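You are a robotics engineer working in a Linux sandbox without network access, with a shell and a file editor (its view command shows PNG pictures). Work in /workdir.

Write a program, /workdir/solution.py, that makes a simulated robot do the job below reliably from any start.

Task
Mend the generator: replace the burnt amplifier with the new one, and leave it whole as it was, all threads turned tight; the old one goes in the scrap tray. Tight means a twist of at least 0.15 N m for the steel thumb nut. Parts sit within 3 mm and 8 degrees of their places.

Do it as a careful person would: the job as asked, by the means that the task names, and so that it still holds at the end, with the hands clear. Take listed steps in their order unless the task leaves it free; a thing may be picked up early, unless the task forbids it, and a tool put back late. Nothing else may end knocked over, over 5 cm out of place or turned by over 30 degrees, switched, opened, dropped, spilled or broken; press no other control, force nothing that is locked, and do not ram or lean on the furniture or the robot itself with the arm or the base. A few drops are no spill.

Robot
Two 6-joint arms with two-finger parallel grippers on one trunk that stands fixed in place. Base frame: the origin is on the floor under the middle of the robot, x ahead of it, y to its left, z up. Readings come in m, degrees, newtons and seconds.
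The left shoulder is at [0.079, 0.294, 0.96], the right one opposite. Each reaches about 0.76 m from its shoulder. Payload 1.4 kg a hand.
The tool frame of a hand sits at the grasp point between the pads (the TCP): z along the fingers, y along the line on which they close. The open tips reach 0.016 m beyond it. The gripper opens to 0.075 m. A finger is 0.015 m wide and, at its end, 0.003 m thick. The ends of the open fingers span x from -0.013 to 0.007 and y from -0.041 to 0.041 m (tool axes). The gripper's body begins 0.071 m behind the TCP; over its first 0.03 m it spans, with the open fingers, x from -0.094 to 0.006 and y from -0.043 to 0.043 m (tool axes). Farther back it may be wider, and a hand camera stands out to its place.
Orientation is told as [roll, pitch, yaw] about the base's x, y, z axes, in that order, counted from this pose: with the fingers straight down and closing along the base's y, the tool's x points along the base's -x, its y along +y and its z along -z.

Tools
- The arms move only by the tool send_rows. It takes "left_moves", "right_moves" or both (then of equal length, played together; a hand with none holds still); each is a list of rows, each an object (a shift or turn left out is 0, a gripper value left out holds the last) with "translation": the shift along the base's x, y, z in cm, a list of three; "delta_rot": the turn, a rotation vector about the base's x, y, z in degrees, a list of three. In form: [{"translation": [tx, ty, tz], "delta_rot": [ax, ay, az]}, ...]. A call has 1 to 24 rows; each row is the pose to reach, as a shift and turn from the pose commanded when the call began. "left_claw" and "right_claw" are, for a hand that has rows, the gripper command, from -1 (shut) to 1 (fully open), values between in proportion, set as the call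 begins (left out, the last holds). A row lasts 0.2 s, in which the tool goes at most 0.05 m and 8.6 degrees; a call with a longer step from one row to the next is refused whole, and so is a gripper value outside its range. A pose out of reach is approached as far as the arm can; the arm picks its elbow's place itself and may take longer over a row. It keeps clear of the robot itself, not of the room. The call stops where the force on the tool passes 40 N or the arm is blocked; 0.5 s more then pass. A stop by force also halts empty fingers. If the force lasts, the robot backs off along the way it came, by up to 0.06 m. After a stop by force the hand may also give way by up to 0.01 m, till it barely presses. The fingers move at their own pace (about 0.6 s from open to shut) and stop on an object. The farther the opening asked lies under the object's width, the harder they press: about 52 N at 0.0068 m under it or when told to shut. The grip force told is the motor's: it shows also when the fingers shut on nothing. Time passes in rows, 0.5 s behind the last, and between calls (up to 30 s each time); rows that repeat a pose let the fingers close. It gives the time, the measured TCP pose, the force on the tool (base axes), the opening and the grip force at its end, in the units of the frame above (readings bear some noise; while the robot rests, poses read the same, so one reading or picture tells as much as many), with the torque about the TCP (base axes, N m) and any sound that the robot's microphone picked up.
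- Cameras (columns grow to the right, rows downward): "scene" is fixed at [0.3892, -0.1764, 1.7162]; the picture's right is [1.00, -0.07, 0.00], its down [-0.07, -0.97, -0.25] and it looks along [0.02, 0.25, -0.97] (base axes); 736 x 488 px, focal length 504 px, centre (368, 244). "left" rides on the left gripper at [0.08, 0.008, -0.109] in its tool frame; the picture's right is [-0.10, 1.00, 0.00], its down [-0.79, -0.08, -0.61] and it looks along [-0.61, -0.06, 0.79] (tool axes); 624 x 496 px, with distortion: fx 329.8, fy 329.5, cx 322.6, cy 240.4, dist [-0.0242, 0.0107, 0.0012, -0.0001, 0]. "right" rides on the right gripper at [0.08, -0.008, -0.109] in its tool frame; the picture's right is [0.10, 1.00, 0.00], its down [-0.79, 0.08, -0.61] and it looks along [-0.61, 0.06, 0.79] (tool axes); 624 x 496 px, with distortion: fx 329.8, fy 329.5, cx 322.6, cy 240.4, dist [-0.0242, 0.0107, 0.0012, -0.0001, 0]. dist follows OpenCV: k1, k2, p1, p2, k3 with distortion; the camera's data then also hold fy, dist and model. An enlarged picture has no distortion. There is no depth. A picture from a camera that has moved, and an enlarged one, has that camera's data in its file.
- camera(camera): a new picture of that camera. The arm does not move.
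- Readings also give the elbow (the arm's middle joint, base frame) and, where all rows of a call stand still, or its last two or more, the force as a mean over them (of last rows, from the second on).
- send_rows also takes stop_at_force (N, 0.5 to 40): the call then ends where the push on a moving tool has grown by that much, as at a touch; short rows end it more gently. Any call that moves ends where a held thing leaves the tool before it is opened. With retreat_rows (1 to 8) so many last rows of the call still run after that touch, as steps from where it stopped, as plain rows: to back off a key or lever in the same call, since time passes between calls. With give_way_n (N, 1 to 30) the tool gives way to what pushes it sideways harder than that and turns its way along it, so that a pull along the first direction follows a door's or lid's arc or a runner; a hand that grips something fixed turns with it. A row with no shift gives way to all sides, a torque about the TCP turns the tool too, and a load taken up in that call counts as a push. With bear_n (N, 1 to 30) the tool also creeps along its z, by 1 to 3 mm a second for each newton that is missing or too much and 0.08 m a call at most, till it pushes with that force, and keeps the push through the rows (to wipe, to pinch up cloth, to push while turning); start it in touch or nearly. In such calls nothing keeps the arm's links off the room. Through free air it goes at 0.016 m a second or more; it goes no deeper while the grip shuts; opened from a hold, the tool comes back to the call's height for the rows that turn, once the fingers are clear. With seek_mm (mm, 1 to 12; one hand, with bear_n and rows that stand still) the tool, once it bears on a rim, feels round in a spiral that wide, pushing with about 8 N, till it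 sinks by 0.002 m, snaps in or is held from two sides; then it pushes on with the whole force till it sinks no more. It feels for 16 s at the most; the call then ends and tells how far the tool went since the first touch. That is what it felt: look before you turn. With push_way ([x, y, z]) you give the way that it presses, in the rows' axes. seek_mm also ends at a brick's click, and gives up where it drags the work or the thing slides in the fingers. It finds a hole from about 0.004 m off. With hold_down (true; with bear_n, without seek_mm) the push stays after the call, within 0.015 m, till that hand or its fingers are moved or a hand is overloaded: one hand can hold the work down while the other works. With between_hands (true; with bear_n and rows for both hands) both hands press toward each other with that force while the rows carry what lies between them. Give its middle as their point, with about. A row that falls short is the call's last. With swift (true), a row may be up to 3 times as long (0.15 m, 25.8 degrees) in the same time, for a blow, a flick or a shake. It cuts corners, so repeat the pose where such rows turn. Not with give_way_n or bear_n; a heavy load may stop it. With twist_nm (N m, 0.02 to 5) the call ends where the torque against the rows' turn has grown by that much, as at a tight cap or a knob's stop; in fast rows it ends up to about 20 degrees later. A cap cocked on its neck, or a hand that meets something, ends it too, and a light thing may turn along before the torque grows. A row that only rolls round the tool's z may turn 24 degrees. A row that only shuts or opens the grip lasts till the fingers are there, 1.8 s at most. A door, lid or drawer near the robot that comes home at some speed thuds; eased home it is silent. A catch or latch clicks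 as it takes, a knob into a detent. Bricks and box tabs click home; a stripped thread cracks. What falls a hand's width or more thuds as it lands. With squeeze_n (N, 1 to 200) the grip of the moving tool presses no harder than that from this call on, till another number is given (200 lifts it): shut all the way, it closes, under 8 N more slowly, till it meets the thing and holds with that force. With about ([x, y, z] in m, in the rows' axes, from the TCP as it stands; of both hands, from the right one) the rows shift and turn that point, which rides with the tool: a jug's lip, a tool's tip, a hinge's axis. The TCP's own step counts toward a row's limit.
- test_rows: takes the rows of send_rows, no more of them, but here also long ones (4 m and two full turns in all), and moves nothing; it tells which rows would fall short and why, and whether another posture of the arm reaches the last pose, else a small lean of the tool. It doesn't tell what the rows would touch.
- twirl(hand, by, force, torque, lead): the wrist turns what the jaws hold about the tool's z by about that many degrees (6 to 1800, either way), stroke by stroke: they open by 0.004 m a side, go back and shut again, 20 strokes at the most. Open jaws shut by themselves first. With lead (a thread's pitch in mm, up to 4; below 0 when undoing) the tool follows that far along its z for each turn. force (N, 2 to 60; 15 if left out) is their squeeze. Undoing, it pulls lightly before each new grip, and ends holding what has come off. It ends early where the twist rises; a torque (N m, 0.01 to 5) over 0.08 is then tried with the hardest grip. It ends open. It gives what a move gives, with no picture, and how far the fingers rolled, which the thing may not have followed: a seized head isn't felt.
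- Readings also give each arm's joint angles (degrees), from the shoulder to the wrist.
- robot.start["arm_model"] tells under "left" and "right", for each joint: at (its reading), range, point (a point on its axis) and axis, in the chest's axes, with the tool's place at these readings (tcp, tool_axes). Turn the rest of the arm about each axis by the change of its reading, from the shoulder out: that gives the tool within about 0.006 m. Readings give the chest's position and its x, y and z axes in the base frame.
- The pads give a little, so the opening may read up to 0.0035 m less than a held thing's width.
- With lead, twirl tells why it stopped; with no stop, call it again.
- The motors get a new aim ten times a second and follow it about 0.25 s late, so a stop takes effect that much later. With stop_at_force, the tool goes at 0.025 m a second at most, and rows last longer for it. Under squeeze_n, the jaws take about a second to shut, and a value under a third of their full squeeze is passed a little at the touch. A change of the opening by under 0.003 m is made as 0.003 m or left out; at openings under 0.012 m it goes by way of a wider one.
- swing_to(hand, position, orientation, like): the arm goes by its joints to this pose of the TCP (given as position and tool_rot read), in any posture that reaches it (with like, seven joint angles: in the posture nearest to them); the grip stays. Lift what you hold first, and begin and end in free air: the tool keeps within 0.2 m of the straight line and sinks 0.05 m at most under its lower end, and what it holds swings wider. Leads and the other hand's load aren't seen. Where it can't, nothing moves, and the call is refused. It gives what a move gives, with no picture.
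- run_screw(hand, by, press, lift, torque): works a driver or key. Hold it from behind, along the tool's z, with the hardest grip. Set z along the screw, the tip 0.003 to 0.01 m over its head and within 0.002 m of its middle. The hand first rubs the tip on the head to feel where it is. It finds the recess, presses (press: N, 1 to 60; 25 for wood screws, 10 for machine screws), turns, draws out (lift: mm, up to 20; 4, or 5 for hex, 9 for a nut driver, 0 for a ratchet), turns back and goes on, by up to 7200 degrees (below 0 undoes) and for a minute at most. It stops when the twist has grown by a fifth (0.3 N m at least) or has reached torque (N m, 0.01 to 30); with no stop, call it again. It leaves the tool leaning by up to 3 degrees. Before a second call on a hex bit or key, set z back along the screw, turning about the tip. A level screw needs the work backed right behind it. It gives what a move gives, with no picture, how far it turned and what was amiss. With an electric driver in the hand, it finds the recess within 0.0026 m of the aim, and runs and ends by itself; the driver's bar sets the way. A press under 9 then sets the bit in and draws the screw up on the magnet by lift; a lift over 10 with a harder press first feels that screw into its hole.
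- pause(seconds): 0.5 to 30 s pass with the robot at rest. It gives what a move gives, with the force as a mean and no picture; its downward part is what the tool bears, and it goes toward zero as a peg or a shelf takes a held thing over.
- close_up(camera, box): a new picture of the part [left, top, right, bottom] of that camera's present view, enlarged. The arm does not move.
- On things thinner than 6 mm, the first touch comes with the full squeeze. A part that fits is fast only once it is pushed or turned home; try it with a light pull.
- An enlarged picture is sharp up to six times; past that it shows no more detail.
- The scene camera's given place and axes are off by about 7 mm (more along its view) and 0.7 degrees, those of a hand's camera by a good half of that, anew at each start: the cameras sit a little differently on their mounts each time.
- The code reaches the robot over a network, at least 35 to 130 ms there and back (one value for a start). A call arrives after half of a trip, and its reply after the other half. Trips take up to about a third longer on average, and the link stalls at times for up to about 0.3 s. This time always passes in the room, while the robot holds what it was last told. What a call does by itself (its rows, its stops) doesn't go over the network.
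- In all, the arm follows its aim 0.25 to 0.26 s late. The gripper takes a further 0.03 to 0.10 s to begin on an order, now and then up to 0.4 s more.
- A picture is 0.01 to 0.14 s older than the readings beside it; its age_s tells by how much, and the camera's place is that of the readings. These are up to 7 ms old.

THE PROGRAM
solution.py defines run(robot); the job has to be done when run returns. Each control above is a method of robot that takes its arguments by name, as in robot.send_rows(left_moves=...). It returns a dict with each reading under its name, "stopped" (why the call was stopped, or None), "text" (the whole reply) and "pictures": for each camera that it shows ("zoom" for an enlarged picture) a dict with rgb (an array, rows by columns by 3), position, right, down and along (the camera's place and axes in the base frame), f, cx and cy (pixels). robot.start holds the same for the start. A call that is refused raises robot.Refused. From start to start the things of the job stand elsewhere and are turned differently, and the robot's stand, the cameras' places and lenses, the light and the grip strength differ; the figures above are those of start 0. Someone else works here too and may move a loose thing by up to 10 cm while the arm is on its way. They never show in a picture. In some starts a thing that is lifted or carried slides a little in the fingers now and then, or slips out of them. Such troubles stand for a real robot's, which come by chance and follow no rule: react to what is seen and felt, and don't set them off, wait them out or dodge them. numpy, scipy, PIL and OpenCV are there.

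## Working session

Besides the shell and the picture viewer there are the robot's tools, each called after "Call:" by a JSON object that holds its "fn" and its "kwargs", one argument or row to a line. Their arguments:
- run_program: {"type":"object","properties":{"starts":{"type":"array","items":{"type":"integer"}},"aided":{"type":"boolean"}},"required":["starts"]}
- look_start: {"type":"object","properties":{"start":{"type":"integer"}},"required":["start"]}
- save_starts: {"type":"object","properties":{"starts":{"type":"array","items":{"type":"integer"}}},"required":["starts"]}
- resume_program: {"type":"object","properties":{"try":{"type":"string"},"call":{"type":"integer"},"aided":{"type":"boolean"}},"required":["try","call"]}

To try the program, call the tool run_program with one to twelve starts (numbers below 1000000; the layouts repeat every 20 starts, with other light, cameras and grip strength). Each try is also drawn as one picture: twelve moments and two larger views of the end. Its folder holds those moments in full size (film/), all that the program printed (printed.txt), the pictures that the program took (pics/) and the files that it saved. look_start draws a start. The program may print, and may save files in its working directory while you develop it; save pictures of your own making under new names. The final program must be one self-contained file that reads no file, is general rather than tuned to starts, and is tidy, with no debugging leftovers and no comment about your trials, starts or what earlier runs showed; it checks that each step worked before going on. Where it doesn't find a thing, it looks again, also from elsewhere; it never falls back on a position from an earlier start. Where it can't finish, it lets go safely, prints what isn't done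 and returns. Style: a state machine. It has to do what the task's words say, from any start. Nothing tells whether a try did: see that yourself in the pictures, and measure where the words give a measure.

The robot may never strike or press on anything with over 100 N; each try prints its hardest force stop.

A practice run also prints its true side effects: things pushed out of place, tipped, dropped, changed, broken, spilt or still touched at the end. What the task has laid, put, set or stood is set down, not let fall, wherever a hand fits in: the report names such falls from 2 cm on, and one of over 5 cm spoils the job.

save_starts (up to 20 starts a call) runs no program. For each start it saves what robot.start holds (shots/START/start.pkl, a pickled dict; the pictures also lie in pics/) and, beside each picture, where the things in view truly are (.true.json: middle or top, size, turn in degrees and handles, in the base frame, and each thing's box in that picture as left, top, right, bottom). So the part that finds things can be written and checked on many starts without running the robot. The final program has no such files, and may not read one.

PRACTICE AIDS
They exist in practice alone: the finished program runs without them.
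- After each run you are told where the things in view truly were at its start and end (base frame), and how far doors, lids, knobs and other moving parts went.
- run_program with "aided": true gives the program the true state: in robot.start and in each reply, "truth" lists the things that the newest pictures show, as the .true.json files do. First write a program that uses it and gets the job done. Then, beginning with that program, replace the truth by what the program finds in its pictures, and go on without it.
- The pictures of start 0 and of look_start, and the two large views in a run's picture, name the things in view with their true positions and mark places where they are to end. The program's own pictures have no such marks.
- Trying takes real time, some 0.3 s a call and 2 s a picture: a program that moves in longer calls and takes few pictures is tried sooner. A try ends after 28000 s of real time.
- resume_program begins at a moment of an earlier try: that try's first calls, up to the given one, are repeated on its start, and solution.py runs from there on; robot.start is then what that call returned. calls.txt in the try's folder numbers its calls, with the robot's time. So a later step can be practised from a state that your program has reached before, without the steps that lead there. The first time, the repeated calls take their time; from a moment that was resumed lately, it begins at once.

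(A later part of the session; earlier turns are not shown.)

Call:
{"fn": "run_program", "kwargs": {
  "starts": [123,135,136,137,138,139,140,141,142,143,144,145]
}}

```text
start 123: the program ran to its end; ended at 1176 s after 555 calls; force stops 0; side effects: none; picture: runs/055_start123/film.png
truly, at the start (base frame, m): generator cover middle [0.477, 0.159, 0.79], turned -45.0 degrees; amplifier middle [0.472, 0.028, 0.756], turned 95.0 degrees; steel thumb nut middle [0.456, 0.22, 0.792], turned -45.0 degrees; steel thumb nut middle [0.538, 0.138, 0.792], turned -45.0 degrees; ribbed knob middle [0.436, 0.161, 0.794], turned -45.0 degrees; ribbed knob middle [0.479, 0.118, 0.794], turned -45.0 degrees; scrap tray top [0.686, 0.007, 0.75], turned 135.0 degrees; generator case middle [0.477, 0.159, 0.771], turned -45.0 degrees; repair work board middle [0.491, 0.173, 0.747], turned -45.0 degrees; folded club t-shirt middle [0.302, 0.638, 0.771], turned -44.0 degrees; folded club t-shirt middle [0.305, 0.647, 0.75], turned -46.0 degrees; generator leaflet middle [0.704, 0.376, 0.873], turned -40.0 degrees
truly, at the end (base frame, m): generator cover middle [0.479, 0.163, 0.79], turned -45.0 degrees; steel thumb nut middle [0.457, 0.225, 0.792], turned -29.0 degrees; steel thumb nut middle [0.539, 0.142, 0.792], turned 91.0 degrees; ribbed knob middle [0.437, 0.165, 0.794], turned -47.0 degrees; ribbed knob middle [0.479, 0.123, 0.794], turned -49.0 degrees; burnt amplifier middle [0.678, 0.015, 0.76], turned -44.0 degrees; scrap tray top [0.686, 0.007, 0.75], turned 135.0 degrees; folded club t-shirt middle [0.302, 0.638, 0.771], turned -44.0 degrees; folded club t-shirt middle [0.305, 0.647, 0.75], turned -46.0 degrees
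The generator is mended.

start 135: the program ran to its end; ended at 1125 s after 546 calls; force stops 0; side effects: none; picture: runs/055_start135/film.png
truly, at the start (base frame, m): generator cover middle [0.407, 0.088, 0.79], turned -45.0 degrees; amplifier middle [0.543, 0.113, 0.756], turned 109.0 degrees; steel thumb nut middle [0.385, 0.149, 0.792], turned -45.0 degrees; steel thumb nut middle [0.467, 0.067, 0.792], turned -45.0 degrees; ribbed knob middle [0.366, 0.09, 0.794], turned -45.0 degrees; ribbed knob middle [0.408, 0.047, 0.794], turned -45.0 degrees; scrap tray top [0.615, -0.064, 0.75], turned 135.0 degrees; generator case middle [0.407, 0.088, 0.771], turned -45.0 degrees; repair work board middle [0.421, 0.103, 0.747], turned -45.0 degrees; generator leaflet middle [0.652, 0.261, 0.873], turned -46.0 degrees; scrap tray middle [0.615, -0.064, 0.758], turned -45.0 degrees; folded club t-shirt middle [0.232, 0.567, 0.771], turned -44.0 degrees; folded club t-shirt middle [0.235, 0.576, 0.75], turned -46.0 degrees
truly, at the end (base frame, m): generator cover middle [0.414, 0.091, 0.79], turned -44.0 degrees; steel thumb nut middle [0.392, 0.151, 0.792], turned 7.0 degrees; steel thumb nut middle [0.476, 0.071, 0.792], turned -35.0 degrees; ribbed knob middle [0.373, 0.091, 0.794], turned -43.0 degrees; ribbed knob middle [0.417, 0.05, 0.794], turned -44.0 degrees; burnt amplifier middle [0.609, -0.067, 0.76], turned -165.0 degrees; scrap tray top [0.615, -0.064, 0.75], turned 135.0 degrees; folded club t-shirt middle [0.232, 0.567, 0.771], turned -44.0 degrees; folded club t-shirt middle [0.235, 0.576, 0.75], turned -46.0 degrees
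The generator is mended.

start 136: the program ran to its end; ended at 1146 s after 538 calls; force stops 0; side effects: none; picture: runs/055_start136/film.png
truly, at the start (base frame, m): generator cover middle [0.477, 0.018, 0.79], turned -45.0 degrees; amplifier middle [0.431, 0.157, 0.756], turned -30.0 degrees; steel thumb nut middle [0.456, 0.078, 0.792], turned -45.0 degrees; steel thumb nut middle [0.538, -0.004, 0.792], turned -45.0 degrees; ribbed knob middle [0.436, 0.019, 0.794], turned -45.0 degrees; ribbed knob middle [0.479, -0.023, 0.794], turned -45.0 degrees; scrap tray top [0.635, -0.041, 0.75], turned -4.0 degrees; generator case middle [0.477, 0.018, 0.771], turned -45.0 degrees; repair work board middle [0.491, 0.032, 0.747], turned -45.0 degrees; folded club t-shirt middle [0.302, 0.496, 0.771], turned -44.0 degrees; generator leaflet middle [0.668, 0.26, 0.873], turned -44.0 degrees; folded club t-shirt middle [0.305, 0.506, 0.75], turned -46.0 degrees; scrap tray middle [0.635, -0.041, 0.758], turned 176.0 degrees
truly, at the end (base frame, m): generator cover middle [0.485, 0.022, 0.79], turned -44.0 degrees; steel thumb nut middle [0.463, 0.083, 0.792], turned -166.0 degrees; steel thumb nut middle [0.547, 0.003, 0.792], turned 1.0 degrees; ribbed knob middle [0.445, 0.023, 0.794], turned -44.0 degrees; ribbed knob middle [0.488, -0.018, 0.794], turned -44.0 degrees; burnt amplifier middle [0.625, -0.045, 0.76], turned -154.0 degrees; scrap tray top [0.635, -0.041, 0.75], turned -4.0 degrees; folded club t-shirt middle [0.302, 0.496, 0.771], turned -44.0 degrees; folded club t-shirt middle [0.305, 0.506, 0.75], turned -46.0 degrees
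The generator is mended.

start 137: the program ran to its end; ended at 1060 s after 498 calls; force stops 0; side effects: none; picture: runs/055_start137/film.png
truly, at the start (base frame, m): generator cover middle [0.301, 0.124, 0.79], turned -45.0 degrees; amplifier middle [0.351, 0.216, 0.756], turned -50.0 degrees; steel thumb nut middle [0.279, 0.185, 0.792], turned -45.0 degrees; steel thumb nut middle [0.361, 0.103, 0.792], turned -45.0 degrees; ribbed knob middle [0.26, 0.125, 0.794], turned -45.0 degrees; ribbed knob middle [0.302, 0.083, 0.794], turned -45.0 degrees; scrap tray top [0.337, -0.087, 0.75], turned 119.0 degrees; scrap tray middle [0.337, -0.087, 0.758], turned -61.0 degrees; generator case middle [0.301, 0.124, 0.771], turned -45.0 degrees; repair work board middle [0.315, 0.138, 0.747], turned -45.0 degrees; generator leaflet middle [0.483, 0.409, 0.873], turned -50.0 degrees; folded club t-shirt middle [0.125, 0.602, 0.771], turned -44.0 degrees
truly, at the end (base frame, m): generator cover middle [0.302, 0.124, 0.79], turned -45.0 degrees; steel thumb nut middle [0.28, 0.186, 0.792], turned 43.0 degrees; steel thumb nut middle [0.362, 0.104, 0.792], turned -18.0 degrees; ribbed knob middle [0.26, 0.127, 0.794], turned -45.0 degrees; ribbed knob middle [0.303, 0.084, 0.794], turned -45.0 degrees; burnt amplifier middle [0.334, -0.081, 0.76], turned 120.0 degrees; folded club t-shirt middle [0.125, 0.602, 0.771], turned -44.0 degrees; generator leaflet middle [0.483, 0.409, 0.873], turned -50.0 degrees; generator case middle [0.301, 0.125, 0.771], turned -45.0 degrees; repair work board middle [0.315, 0.138, 0.747], turned -45.0 degrees; scrap tray middle [0.337, -0.087, 0.758], turned -61.0 degrees
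Trouble in 'turn the nuts on tight': the right nut has been moved.
The generator is mended.

start 138: the program ran to its end; ended at 1008 s after 498 calls; force stops 0; side effects: none; picture: runs/055_start138/film.png
truly, at the start (base frame, m): generator cover middle [0.407, 0.088, 0.79], turned -45.0 degrees; amplifier middle [0.506, 0.14, 0.756], turned -153.0 degrees; steel thumb nut middle [0.385, 0.149, 0.792], turned -45.0 degrees; steel thumb nut middle [0.467, 0.067, 0.792], turned -45.0 degrees; ribbed knob middle [0.366, 0.09, 0.794], turned -45.0 degrees; ribbed knob middle [0.408, 0.047, 0.794], turned -45.0 degrees; scrap tray top [0.615, -0.064, 0.75], turned 135.0 degrees; generator case middle [0.407, 0.088, 0.771], turned -45.0 degrees; repair work board middle [0.421, 0.103, 0.747], turned -45.0 degrees; generator leaflet middle [0.661, 0.303, 0.873], turned -48.0 degrees; scrap tray middle [0.615, -0.064, 0.758], turned -45.0 degrees
truly, at the end (base frame, m): generator cover middle [0.408, 0.089, 0.79], turned -45.0 degrees; steel thumb nut middle [0.386, 0.15, 0.792], turned 11.0 degrees; steel thumb nut middle [0.468, 0.068, 0.792], turned -52.0 degrees; ribbed knob middle [0.367, 0.091, 0.794], turned -46.0 degrees; ribbed knob middle [0.409, 0.048, 0.794], turned -47.0 degrees; burnt amplifier middle [0.6, -0.068, 0.76], turned 15.0 degrees; scrap tray top [0.615, -0.064, 0.75], turned 135.0 degrees
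The generator is mended.

start 139: the program ran to its end; ended at 1114 s after 519 calls; force stops 0; side effects: none; picture: runs/055_start139/film.png
truly, at the start (base frame, m): generator cover middle [0.407, 0.088, 0.79], turned -45.0 degrees; amplifier middle [0.266, 0.081, 0.756], turned 150.0 degrees; steel thumb nut middle [0.385, 0.149, 0.792], turned -45.0 degrees; steel thumb nut middle [0.467, 0.067, 0.792], turned -45.0 degrees; ribbed knob middle [0.366, 0.09, 0.794], turned -45.0 degrees; ribbed knob middle [0.408, 0.047, 0.794], turned -45.0 degrees; scrap tray top [0.615, -0.064, 0.75], turned 135.0 degrees; generator case middle [0.407, 0.088, 0.771], turned -45.0 degrees; repair work board middle [0.421, 0.103, 0.747], turned -45.0 degrees; scrap tray middle [0.615, -0.064, 0.758], turned -45.0 degrees; generator leaflet middle [0.626, 0.329, 0.873], turned -54.0 degrees
truly, at the end (base frame, m): generator cover middle [0.414, 0.095, 0.79], turned -44.0 degrees; steel thumb nut middle [0.392, 0.155, 0.792], turned 71.0 degrees; steel thumb nut middle [0.475, 0.074, 0.792], turned -57.0 degrees; ribbed knob middle [0.373, 0.095, 0.794], turned -46.0 degrees; ribbed knob middle [0.416, 0.054, 0.794], turned -45.0 degrees; burnt amplifier middle [0.608, -0.067, 0.76], turned -164.0 degrees; scrap tray top [0.615, -0.064, 0.75], turned 135.0 degrees; folded club t-shirt middle [0.232, 0.567, 0.771], turned -44.0 degrees; folded club t-shirt middle [0.235, 0.576, 0.75], turned -46.0 degrees
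The generator is mended.

start 140: the program ran to its end; ended at 1223 s after 577 calls; force stops 0; side effects: none; picture: runs/055_start140/film.png
truly, at the start (base frame, m): generator cover middle [0.407, 0.088, 0.79], turned -45.0 degrees; amplifier middle [0.575, 0.026, 0.756], turned -145.0 degrees; steel thumb nut middle [0.385, 0.149, 0.792], turned -45.0 degrees; steel thumb nut middle [0.467, 0.067, 0.792], turned -45.0 degrees; ribbed knob middle [0.366, 0.09, 0.794], turned -45.0 degrees; ribbed knob middle [0.408, 0.047, 0.794], turned -45.0 degrees; scrap tray top [0.557, -0.109, 0.75], turned -154.0 degrees; generator case middle [0.407, 0.088, 0.771], turned -45.0 degrees; repair work board middle [0.421, 0.103, 0.747], turned -45.0 degrees; generator leaflet middle [0.643, 0.302, 0.873], turned -52.0 degrees; scrap tray middle [0.557, -0.109, 0.758], turned 26.0 degrees; folded club t-shirt middle [0.232, 0.567, 0.771], turned -44.0 degrees; folded club t-shirt middle [0.235, 0.576, 0.75], turned -46.0 degrees
truly, at the end (base frame, m): generator cover middle [0.415, 0.096, 0.79], turned -46.0 degrees; steel thumb nut middle [0.395, 0.156, 0.792], turned 151.0 degrees; steel thumb nut middle [0.476, 0.072, 0.792], turned -30.0 degrees; ribbed knob middle [0.374, 0.097, 0.794], turned -46.0 degrees; ribbed knob middle [0.416, 0.054, 0.794], turned -56.0 degrees; burnt amplifier middle [0.558, -0.113, 0.76], turned -94.0 degrees; scrap tray top [0.557, -0.109, 0.75], turned -154.0 degrees; folded club t-shirt middle [0.232, 0.567, 0.771], turned -44.0 degrees; folded club t-shirt middle [0.235, 0.576, 0.75], turned -46.0 degrees
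The generator is mended.

start 141: the program ran to its end; ended at 1012 s after 490 calls; force stops 0; side effects: none; picture: runs/055_start141/film.png
truly, at the start (base frame, m): generator cover middle [0.371, 0.124, 0.79], turned -45.0 degrees; amplifier middle [0.327, 0.243, 0.756], turned -16.0 degrees; steel thumb nut middle [0.35, 0.185, 0.792], turned -45.0 degrees; steel thumb nut middle [0.432, 0.103, 0.792], turned -45.0 degrees; ribbed knob middle [0.33, 0.125, 0.794], turned -45.0 degrees; ribbed knob middle [0.373, 0.083, 0.794], turned -45.0 degrees; scrap tray top [0.54, 0.059, 0.75], turned -150.0 degrees; generator case middle [0.371, 0.124, 0.771], turned -45.0 degrees; repair work board middle [0.385, 0.138, 0.747], turned -45.0 degrees; generator leaflet middle [0.53, 0.404, 0.873], turned -40.0 degrees; scrap tray middle [0.54, 0.059, 0.758], turned 30.0 degrees; folded club t-shirt middle [0.196, 0.602, 0.771], turned -44.0 degrees
truly, at the end (base frame, m): generator cover middle [0.371, 0.124, 0.79], turned -45.0 degrees; steel thumb nut middle [0.351, 0.185, 0.792], turned 2.0 degrees; steel thumb nut middle [0.432, 0.103, 0.792], turned -11.0 degrees; ribbed knob middle [0.331, 0.126, 0.794], turned -46.0 degrees; ribbed knob middle [0.373, 0.083, 0.794], turned -45.0 degrees; burnt amplifier middle [0.538, 0.065, 0.76], turned 89.0 degrees; scrap tray top [0.539, 0.059, 0.75], turned -150.0 degrees; folded club t-shirt middle [0.196, 0.602, 0.771], turned -44.0 degrees; folded club t-shirt middle [0.199, 0.612, 0.75], turned -46.0 degrees; generator leaflet middle [0.53, 0.404, 0.873], turned -40.0 degrees; generator case middle [0.372, 0.124, 0.771], turned -45.0 degrees; repair work board middle [0.385, 0.138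, 0.747], turned -45.0 degrees
Trouble in 'lay the burnt amplifier in the scrap tray': something is in the way of the burnt amplifier.
The generator is mended.

start 142: the program ran to its end; ended at 1036 s after 512 calls; force stops 0; side effects: none; picture: runs/055_start142/film.png
truly, at the start (base frame, m): generator cover middle [0.336, 0.088, 0.79], turned -45.0 degrees; amplifier middle [0.431, -0.111, 0.756], turned 12.0 degrees; steel thumb nut middle [0.315, 0.149, 0.792], turned -45.0 degrees; steel thumb nut middle [0.397, 0.067, 0.792], turned -45.0 degrees; ribbed knob middle [0.295, 0.09, 0.794], turned -45.0 degrees; ribbed knob middle [0.337, 0.047, 0.794], turned -45.0 degrees; scrap tray top [0.488, 0.024, 0.75], turned 19.0 degrees; generator case middle [0.336, 0.088, 0.771], turned -45.0 degrees; repair work board middle [0.35, 0.103, 0.747], turned -45.0 degrees; generator leaflet middle [0.487, 0.379, 0.873], turned -43.0 degrees; scrap tray middle [0.488, 0.024, 0.758], turned -161.0 degrees; folded club t-shirt middle [0.161, 0.567, 0.771], turned -44.0 degrees; folded club t-shirt middle [0.164, 0.576, 0.75], turned -46.0 degrees
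truly, at the end (base frame, m): generator cover middle [0.337, 0.089, 0.79], turned -45.0 degrees; steel thumb nut middle [0.315, 0.151, 0.792], turned 38.0 degrees; steel thumb nut middle [0.397, 0.068, 0.792], turned -139.0 degrees; ribbed knob middle [0.295, 0.091, 0.794], turned -45.0 degrees; ribbed knob middle [0.338, 0.049, 0.794], turned -45.0 degrees; burnt amplifier middle [0.488, 0.025, 0.76], turned 79.0 degrees; scrap tray top [0.488, 0.024, 0.75], turned 19.0 degrees; folded club t-shirt middle [0.161, 0.567, 0.771], turned -44.0 degrees; generator leaflet middle [0.487, 0.379, 0.873], turned -43.0 degrees; generator case middle [0.336, 0.09, 0.771], turned -45.0 degrees; repair work board middle [0.35, 0.103, 0.747], turned -45.0 degrees
Trouble in 'put the cover on': the left arm stopped: stopped in row 5 (left hand): the held thing left the tool; the commanded pose is now the measured one.
The generator is mended.

start 143: the program ran to its end; ended at 1262 s after 590 calls; force stops 0; side effects: none; picture: runs/055_start143/film.png
truly, at the start (base frame, m): generator cover middle [0.477, 0.159, 0.79], turned -45.0 degrees; amplifier middle [0.472, 0.028, 0.756], turned 95.0 degrees; steel thumb nut middle [0.456, 0.22, 0.792], turned -45.0 degrees; steel thumb nut middle [0.538, 0.138, 0.792], turned -45.0 degrees; ribbed knob middle [0.436, 0.161, 0.794], turned -45.0 degrees; ribbed knob middle [0.479, 0.118, 0.794], turned -45.0 degrees; scrap tray top [0.686, 0.007, 0.75], turned 135.0 degrees; generator case middle [0.477, 0.159, 0.771], turned -45.0 degrees; repair work board middle [0.491, 0.173, 0.747], turned -45.0 degrees; folded club t-shirt middle [0.302, 0.638, 0.771], turned -44.0 degrees; generator leaflet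 middle [0.704, 0.376, 0.873], turned -40.0 degrees
truly, at the end (base frame, m): generator cover middle [0.482, 0.168, 0.79], turned -44.0 degrees; steel thumb nut middle [0.46, 0.228, 0.792], turned 116.0 degrees; steel thumb nut middle [0.543, 0.147, 0.792], turned 22.0 degrees; ribbed knob middle [0.441, 0.169, 0.794], turned -44.0 degrees; ribbed knob middle [0.484, 0.127, 0.794], turned -45.0 degrees; burnt amplifier middle [0.678, 0.019, 0.76], turned -43.0 degrees; scrap tray top [0.686, 0.007, 0.75], turned 135.0 degrees; folded club t-shirt middle [0.302, 0.638, 0.771], turned -44.0 degrees; folded club t-shirt middle [0.305, 0.647, 0.75], turned -46.0 degrees
Trouble in 'turn the nuts on tight': the left nut has been moved.
The generator is mended.

start 144: the program ran to its end; ended at 1139 s after 533 calls; force stops 0; side effects: none; picture: runs/055_start144/film.png
truly, at the start (base frame, m): generator cover middle [0.477, 0.159, 0.79], turned -45.0 degrees; amplifier middle [0.482, 0.032, 0.756], turned 95.0 degrees; steel thumb nut middle [0.456, 0.22, 0.792], turned -45.0 degrees; steel thumb nut middle [0.538, 0.138, 0.792], turned -45.0 degrees; ribbed knob middle [0.436, 0.161, 0.794], turned -45.0 degrees; ribbed knob middle [0.479, 0.118, 0.794], turned -45.0 degrees; scrap tray top [0.611, 0.1, 0.75], turned -137.0 degrees; generator case middle [0.477, 0.159, 0.771], turned -45.0 degrees; repair work board middle [0.491, 0.173, 0.747], turned -45.0 degrees; folded club t-shirt middle [0.302, 0.638, 0.771], turned -44.0 degrees; scrap tray middle [0.611, 0.1, 0.758], turned 43.0 degrees; folded club t-shirt middle [0.305, 0.647, 0.75], turned -46.0 degrees
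truly, at the end (base frame, m): generator cover middle [0.488, 0.164, 0.79], turned -45.0 degrees; steel thumb nut middle [0.465, 0.225, 0.792], turned -11.0 degrees; steel thumb nut middle [0.548, 0.143, 0.792], turned 90.0 degrees; ribbed knob middle [0.446, 0.166, 0.794], turned -45.0 degrees; ribbed knob middle [0.488, 0.123, 0.794], turned -45.0 degrees; burnt amplifier middle [0.603, 0.104, 0.76], turned -17.0 degrees; scrap tray top [0.611, 0.1, 0.75], turned -137.0 degrees; folded club t-shirt middle [0.302, 0.638, 0.771], turned -44.0 degrees; folded club t-shirt middle [0.305, 0.647, 0.75], turned -46.0 degrees
The generator is mended.

start 145: the program ran to its end; ended at 1323 s after 651 calls; force stops 0; side effects: none; picture: runs/055_start145/film.png
truly, at the start (base frame, m): generator cover middle [0.407, 0.018, 0.79], turned -45.0 degrees; amplifier middle [0.464, -0.147, 0.756], turned -36.0 degrees; steel thumb nut middle [0.385, 0.078, 0.792], turned -45.0 degrees; steel thumb nut middle [0.467, -0.004, 0.792], turned -45.0 degrees; ribbed knob middle [0.366, 0.019, 0.794], turned -45.0 degrees; ribbed knob middle [0.408, -0.023, 0.794], turned -45.0 degrees; scrap tray top [0.615, -0.134, 0.75], turned 135.0 degrees; generator case middle [0.407, 0.018, 0.771], turned -45.0 degrees; repair work board middle [0.421, 0.032, 0.747], turned -45.0 degrees; scrap tray middle [0.615, -0.134, 0.758], turned -45.0 degrees; generator leaflet middle [0.619, 0.282, 0.873], turned -41.0 degrees; folded club t-shirt middle [0.232, 0.496, 0.771], turned -44.0 degrees
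truly, at the end (base frame, m): generator cover middle [0.417, 0.024, 0.79], turned -44.0 degrees; steel thumb nut middle [0.394, 0.085, 0.792], turned -23.0 degrees; steel thumb nut middle [0.478, 0.004, 0.792], turned 125.0 degrees; ribbed knob middle [0.376, 0.026, 0.794], turned -44.0 degrees; ribbed knob middle [0.419, -0.016, 0.794], turned -44.0 degrees; burnt amplifier middle [0.602, -0.143, 0.76], turned -164.0 degrees; scrap tray top [0.615, -0.134, 0.75], turned 135.0 degrees; folded club t-shirt middle [0.232, 0.496, 0.771], turned -44.0 degrees; folded club t-shirt middle [0.235, 0.506, 0.75], turned -46.0 degrees
Trouble in 'turn the nuts on tight': the right nut cannot be held as needed.
Trouble in 'turn the nuts on tight': the right nut cannot be held as needed.
The generator is mended.
```

```bash
cd /workdir && ls runs | tail -15 && wc -l src/*.py && cat dev/y1.py && cat dev/lg.sh
```

```text
052_start123
053_start123
054_start123
055_start123
055_start135
055_start136
055_start137
055_start138
055_start139
055_start140
055_start141
055_start142
055_start143
055_start144
055_start145
   127 src/a_geometry.py
   314 src/b_shapes.py
   189 src/c_vision.py
   262 src/d_arm.py
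   395 src/e_bench.py
   182 src/f_plan.py
   369 src/g_hands.py
   159 src/h_job.py
  1997 total
Job.ATTEMPTS=6
_go=Arm.go
def go(self,pose,step=25.0,force=0.0):
    p=self.pose; _go(self,pose,step,force)
    if force: log('TUG',self.held.name,(self.pose-p)[:3,3],self.force)
Arm.go=go
_lay=Hands.lay
def lay(self,arm,place):
    try: _lay(self,arm,place)
    except Trouble: log('LAYFAIL',where(arm),gap(arm.command,arm.read),ROBOT.last['text'][-300:].replace('\n','|')); raise
Hands.lay=lay
#!/bin/sh
# lg.sh RUN from to [regex to drop]
awk -v a=$2 -v b=$3 '{n=substr($1,2)+0; if (n>=a && n<=b) print}' /workdir/runs/$1/log.txt | grep -Ev "${4:-recognise}" | sed -E 's/^#([0-9]+) +[0-9]+s +/\1 /' | cut -c1-${5:-170}
```

```bash
cd /workdir && cat src/g_hands.py
```

```text
# ------------------------------------------------------------------------------------ skills

class Hands:
    """What the arms do with things. Each skill checks its outcome and raises Trouble if it failed."""

    TIGHT = 0.27                # N m
    WEIGHT = 13.0               # N, of the generator
    MOST_STROKES = 24
    SQUEEZE = 28                # N: the pads neither jolt a push fit loose nor turn the generator by a nut
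    TRIALS = [(0, 0), (0, 0), (0, -1), (0, 1), (0, 0), (1, 0), (-1, 0), (0, 0)]     # aims, in units of the play
    SLIDE = 0.7                 # a part that the soft arm presses down slides outwards by about this

    def __init__(self, bench):
        self.bench, self.planner = bench, Planner(bench)

    # ---- taking and laying

    def approach(self, arm, thing, grasp):
        """Brings the open fingers round a thing, looking once more on the way and, if it stands, at the end."""
        bench, likeness = self.bench, thing.kind.likeness if lean_of(grasp) < 12 else 0.25

        def look():
            if thing.fitted or thing is bench.generator:
                bench.sight(arm)
            elif bench.measure(partial(bench.view, arm), thing, thing.pose, 1 + 2 * thing.fallen) < likeness:
                raise Trouble(f"the {thing.name} has been moved")
            return bench.pose_of(thing) @ grasp

        arm.travel(raised(bench.pose_of(thing) @ grasp, 24), True, thing.kind.opening)
        goal = look()
        if length((goal - arm.pose)[:2, 3]) > 20:
            raise Trouble(f"the {thing.name} has been moved")
        if length((goal - arm.pose)[:2, 3]) > 3:
            arm.settle(raised(goal, 22), 2)
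        arm.settle(goal, 1.5)
        if not thing.fallen:
            goal = look()
        miss = length((goal - arm.pose)[:3, 3])
        if miss > 6:
            raise Trouble(f"the fingers did not get round the {thing.name}")
        if miss > 2:
            arm.settle(goal, 1.5)

    def shut_on(self, arm, thing, hold, squeeze=200):
        grip = invert(hold)
        grip[::2, 3] = (invert(arm.pose) @ self.bench.pose_of(thing))[::2, 3]
        arm.grip(0, squeeze)
        arm.held, thing.grip = thing, grip
        if not arm.holding:
            raise Trouble(f"the fingers missed the {thing.name}")

    def let_go(self, arm):
        thing, arm.held = arm.held, None
        thing.grip = None
        arm.grip(thing.kind.opening)

    def check_hold(self, arm):
        if not arm.holding:
            raise Trouble(f"the {arm.held.name} slipped out of the fingers")

    def take(self, thing, onward=None):
        """Picks a thing up, or pulls it out of its seat; gives the arm that holds it."""
        arm = self.planner.taking(thing, self.bench.arms, onward)[0]
        self.bench.employ(arm)
        if not thing.fitted and not thing.fallen:
            self.bench.inspect(arm, thing)
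        _, hold, grasp = self.planner.taking(thing, [arm], onward)
        self.planner.failed.append(self.bench.pose_of(thing) @ grasp)
        self.approach(arm, thing, grasp)
        self.shut_on(arm, thing, hold, self.SQUEEZE if thing.fitted and thing.kind.snaps else 200)
        self.planner.failed.clear()
        if thing.fitted:
            self.pull_out(arm)
        return arm

    def pull_out(self, arm):
        thing, start = arm.held, arm.pose
        if thing.kind.snaps:
            arm.go(start, 45, -11)          # in one tug: a push fit that creeps out snaps home for good
            arm.ease(start, 5, -13)
        if arm.pose[2, 3] < start[2, 3] + thing.kind.entry + 5:
            arm.ease(raised(start, thing.kind.entry + 10), 3, -1)
        self.check_hold(arm)
        if arm.pose[2, 3] < start[2, 3] + thing.kind.entry:
            raise Trouble(f"the {thing.name} does not come off")
        thing.fitted, thing.rise = False, 0.0
        arm.grip(0)

    def lay(self, arm, place):
        """Sets the held thing down gently."""
        thing = arm.held
        arm.travel(raised(place, 14 + 14 * (thing is self.bench.burnt)) @ invert(thing.grip))
        self.check_hold(arm)
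        self.bench.regard(arm)
        goal = place @ invert(thing.grip)
        arm.ease(goal, 4, 2)
        self.check_hold(arm)
        if arm.pose[2, 3] > goal[2, 3] + 7 + lean_of(goal) / 8:
            self.bench.bare &= ~self.bench.footprint(place, thing.kind.size)
            raise Trouble(f"something is in the way of the {thing.name}")
        thing.pose = on_mat(arm.pose @ thing.grip)
        self.let_go(arm)
        arm.go(raised(goal, 30), 15)

    def clear_place(self, arm, thing, grasp, onward=()):
        """A place on the mat for a thing, checked from above: something may have been put there meanwhile."""
        for _ in range(3):
            place = self.planner.parking(arm, thing, grasp, onward)
            arm.travel(aloft(place @ grasp))
            if self.bench.vacant(arm, place, thing.kind.size):
                break
        return place

    def park(self, arm, onward=()):
        self.lay(arm, self.clear_place(arm, arm.held, invert(arm.held.grip), onward))

    def fetch(self, thing, goals, seated):
        """Gets a thing into a hand that can set it at one of the goals, if need be by way of the
        mat; gives the arm and that goal."""
        planner, holds = self.planner, grasps(thing.kind)[0]
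        onward = {arm: planner.setting(arm, thing, holds, goals, seated).min(1) for arm in self.bench.arms}
        ways = [(arm, holds[k], costs[k]) for arm, costs in onward.items()
                for k in costs.argsort()[:5] if costs[k] < planner.NEVER]
        if not ways:
            raise Trouble(f"no hand reaches the place for the {thing.name}")
        for by_relay in min(cost for *_, cost in ways) + planner.RELAY * np.array([1, 3, 9]):
            capped = {arm: np.minimum(costs, by_relay) for arm, costs in onward.items()}
            if thing is self.bench.cover:
                self.rehearse(thing, capped)
            arm = self.take(thing, capped)
            costs = planner.setting(arm, thing, invert(thing.grip)[None], goals, seated)[0]
            if costs.min() < by_relay + 10:
                return arm, goals[0][costs.argmin()]
            self.park(arm, ways)
        raise Trouble(f"the {thing.name} cannot be held as needed")

    # ---- fitting

    def rehearse(self, thing, onward):
        """Looks at the generator from where the hand will be when the part that it holds hides it."""
        arm, hold, _ = self.planner.taking(thing, self.bench.arms, onward)
        pose = raised(self.bench.seat_of(thing), thing.kind.entry + 5) @ hold
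        if arm.reach(pose)[0] > 1:
            self.bench.employ(arm)
            arm.travel(pose, True, thing.kind.opening)
            self.bench.sight(arm)

    def insert(self, thing):
        """Fetches a part and slides it onto its studs or into its sockets; gives the arm, which still holds it."""
        bench, kind, into_generator = self.bench, thing.kind, invert(self.bench.generator.pose)
        arm, seat = self.fetch(thing, self.planner.seats(thing), seated=True)
        seat = into_generator @ seat

        def hand_at(height, offset=(0, 0)):
            return bench.generator.pose @ frame((*offset, height)) @ seat @ invert(thing.grip)

        def part_at(hand):
            return (invert(bench.generator.pose) @ hand @ thing.grip)[:3, 3] - thing.seat

        def look():
            if thing is not bench.cover:
                bench.sight(arm)

        def line_up(aim, dip):
            """Hovers where the dip takes the part to the aim; gives where it will land."""
            for _ in range(4):
                arm.ease(moved(hand_at(kind.entry, aim), 3.5 * dip / dip[2]))
                look()
                now, later = part_at(arm.pose), part_at(moved(arm.pose, dip))
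                landing = (now + (now[2] - kind.entry) / (now[2] - later[2]) * (later - now))[:2]
                if length(landing - aim) < 0.7 * kind.play and 0.5 < now[2] - kind.entry < 7:
                    break
            return landing

        arm.travel(hand_at(kind.entry + 10), calm=True)
        outwards = arm.bearing(arm.pose[:3, 3]) - yaw_of(bench.generator.pose)
        slide = self.SLIDE * turn(outwards * UP)[:2, 0]
        for trial, spot in enumerate(kind.play * np.array(self.TRIALS)):
            self.check_hold(arm)
            look()
            bench.regard(arm)
            dip = arm.shoulder_stroke()
            landing = line_up(spot - slide, dip)
            arm.heard.clear()
            arm.send(moved(arm.command, np.outer((.5, 1, 1.5, 1.5, 2, 2.5, 2.5), dip)))
            arm.ease(hand_at(kind.entry - kind.lead - 3, spot), 2, min(kind.push, 5))
            self.check_hold(arm)
            look()
            place = part_at(arm.pose)
            sunk = kind.entry - place[2] + 0.1 * trial > kind.lead
            if sunk and length(place[:2]) < 4 and self.push_home(arm, hand_at(kind.rest)):
                return arm
            slide += np.clip(place[:2] - landing - slide, -2, 2) / 2
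            arm.ease(hand_at(kind.entry + 8), 4, -1)
        raise Trouble(f"the {thing.name} does not go in")

    def push_home(self, arm, goal):
        """Pushes the held part down, a push fit harder and harder; tells whether it went home."""
        thing = arm.held
        thing.fitted, thing.rise = True, thing.kind.rest
        for more in (0, 6, 12):
            arm.ease(goal, 4, thing.kind.push + more)
            self.check_hold(arm)
            if "snap" in arm.heard or not thing.kind.snaps:
                break
        else:
            thing.fitted = False
        arm.ease(arm.pose, 8, 0)
        return thing.fitted

    def leave(self, arm):
        """Lets go of a part in the generator and sees that it is at home."""
        thing = arm.held
        self.let_go(arm)
        arm.go(raised(arm.pose, 30), 15)
        self.bench.sight(arm)
        offset = self.bench.offset_of(arm, thing)
        if offset is None or length(offset[:3]) > 2:
            raise Trouble(f"the {thing.name} is not at home")

    def fit_part(self, thing):
        self.leave(self.insert(thing))

    # ---- the nuts

    def over(self, nut, yaw):
        return hand_down(carry(self.bench.pose_of(nut), [NUT.hold])[0] + UP, yaw)

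    def regrip(self, arm, nut, yaw, squeeze):
        """Opens, turns the hand back to the start of a stroke, and shuts on the nut again."""
        arm.held = nut.grip = None
        start = self.over(nut, yaw)
        by = (arm.posture(start)[0][5] - arm.joints[5]) * np.sign(arm.axes[5, 2])
        rows = list(arm.aim(arm.rolling(raised(self.over(nut, yaw - by), 5), by, 22)))
        arm.send([arm.command] * 3 + rows + arm.ending(arm.aim(start), True), NUT.opening, swift=True, squeeze_n=200)
        self.bench.sight(arm)
        if length((self.over(nut, yaw) - arm.pose)[:3, 3]) > 2.2:
            arm.settle(self.over(nut, yaw), 1.8)
        self.shut_on(arm, nut, hand_down(NUT.hold), squeeze)

    def stroke(self, arm, nut, by, step, force, **stop):
        """Turns a nut by the wrist, bearing on it with a force; tells whether the twist ended that."""
        wrist = arm.joints[5]
        poses = arm.rolling(self.over(nut, yaw_of(arm.pose)), by, step, by / 360 * THREAD_PITCH)
        stopped = arm.send(list(arm.aim(poses[[*range(len(poses)), -1]], force)), swift=True, **stop)
        self.check_hold(arm)
        turned = np.sign(by) * abs(arm.joints[5] - wrist)
        nut.rise = float(np.clip(nut.rise + turned / 360 * THREAD_PITCH, 0, THREAD_LENGTH))
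        return stopped

    def come_to(self, nut, side):
        """Takes hold of a nut at one end of the wrist's sweep; gives the arm and both ends."""
        bench = self.bench
        arm = bench.nearest_arm(bench.generator.pose)
        bench.employ(arm)
        ends = self.planner.stroke_range(arm, self.over(nut, 0)[:3, 3])
        self.approach(arm, nut, invert(bench.pose_of(nut)) @ self.over(nut, ends[side]))
        self.shut_on(arm, nut, hand_down(NUT.hold), self.SQUEEZE)
        return arm, *ends

    def unscrew(self, nut):
        """Turns a nut off its stud; near the end of the thread, a light pull after each stroke tells if it is free."""
        arm, low, high = self.come_to(nut, 0)
        for _ in range(self.MOST_STROKES):
            if nut.rise < THREAD_LENGTH - 1:
                self.stroke(arm, nut, high - low, 22, 0)
            else:
                self.stroke(arm, nut, high - low, 18, 0, twist_nm=0.15)
                if arm.ease(raised(arm.pose, 6), 3, -3)[2] < 1:
                    self.pull_out(arm)
                    return arm
            self.regrip(arm, nut, low, self.SQUEEZE)
        raise Trouble(f"the {nut.name} does not come off")

    def screw_down(self, nut):
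        """Turns a nut that sits on its stud until it is tight."""
        arm, low, high = self.come_to(nut, 1)
        for _ in range(self.MOST_STROKES):
            if nut.rise > 1.5:
                self.stroke(arm, nut, low - high, 22, 4 * (nut.rise > THREAD_LENGTH - 1))
            elif self.stroke(arm, nut, low - high, 18, 1, twist_nm=0.1):
                nut.rise = 0.0
                self.regrip(arm, nut, (low + high) / 2 + 45, 200)
                if self.stroke(arm, nut, -90, 3, 1, twist_nm=self.TIGHT) and self.resists(arm, nut):
                    return self.leave(arm)
            self.regrip(arm, nut, high, self.SQUEEZE)
        raise Trouble(f"the {nut.name} does not get tight")

    def resists(self, arm, nut):
        """Whether a nut stands a twist well above the least that counts as tight."""
        return self.stroke(arm, nut, -12, 2, 1, twist_nm=0.75 * self.TIGHT)

    # ---- the generator as a whole

    def shift_generator(self, goal):
        """Skims the closed generator over the mat by its speaker; what it falls short by is added to the next aim."""
        bench, generator, aim = self.bench, self.bench.generator, goal
        for within in (8, 8, 12, 16, 20):
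            miss = gap(goal, generator.pose)
            if length(miss[:2]) < within and abs(miss[5]) < within / 2:
                return
            arm, hold, grasp = self.planner.taking(generator, [bench.nearest_arm(generator.pose)])
            bench.employ(arm)
            self.approach(arm, generator, grasp)
            self.shut_on(arm, generator, hold)
            if generator.home is None:
                generator.home = generator.pose
            arm.ease(raised(arm.pose, 8), 4, -self.WEIGHT)
            end = aim @ invert(generator.grip)
            end = frame(arm.ease(raised(end, 8), 6, -self.WEIGHT) * (1, 1, 0)) @ end
            arm.ease(raised(end, -4), 3, -self.WEIGHT)
            arm.ease(arm.pose, 4, 0)
            self.check_hold(arm)
            self.release_generator(arm)
            aim = moved(aim, np.clip(gap(goal, generator.pose), -10, 10))
        raise Trouble("the generator does not get to its place")

    def release_generator(self, arm):
        generator = self.bench.generator
        generator.pose = on_mat(arm.pose @ generator.grip)
        self.let_go(arm)
        arm.go(raised(arm.pose, 40), 15)
        self.bench.sight(arm, disturbed=True)

    # ---- after trouble

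    def free(self, arm):
        """Empties a hand, and notes where a thing that slipped out of it has to be looked for."""
        bench, thing = self.bench, arm.held
        if thing is bench.generator:
            self.release_generator(arm)
        elif arm.holding and not thing.fitted:
            self.park(arm)
        else:
            slipped = not arm.holding
            thing.pose = on_mat(arm.pose @ thing.grip)
            thing.fallen = not thing.fitted
            self.let_go(arm)
            if slipped and thing.fitted and thing is not bench.cover:
                arm.go(raised(arm.pose, 30), 15)
                bench.sight(arm)
                thing.fitted = bench.offset_of(arm, thing) is not None
                thing.fallen = not thing.fitted

    def rescue(self, thing):
        """Finds a thing that fell and stands it in a clear place, by quarter turns if it has toppled."""
        bench, planner = self.bench, self.planner
        for round_ in range(7):
            bench.seek(thing)
            upright = not thing.kind.tilt and lean_of(thing.pose) < 20 and thing.pose[2, 3] < 7
            clear = round_ > 0 or planner.elbow_room(thing, thing.pose) > 12
            if upright and clear or thing is bench.burnt and bench.in_tray(thing):
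                thing.pose, thing.fallen, thing.attitude = on_mat(thing.pose), False, None
                return
            try:
                planner.taking(thing, bench.arms)
            except Trouble:
                thing.attitude = thing.kind.crosswise or thing.kind
            if thing.kind.tilt:
                holds = grasps(thing.kind)[0]
                onward = np.where(tips_over(thing.kind, holds), 2 * (42 - lean_of(holds)), 3 * planner.RELAY)
                arm = self.take(thing, dict.fromkeys(bench.arms, onward))
                self.lay(arm, planner.tipping(arm, thing))
            else:
                self.park(self.take(thing))
            bench.sightings.clear()
        raise Trouble(f"the {thing.name} does not stand up")
```

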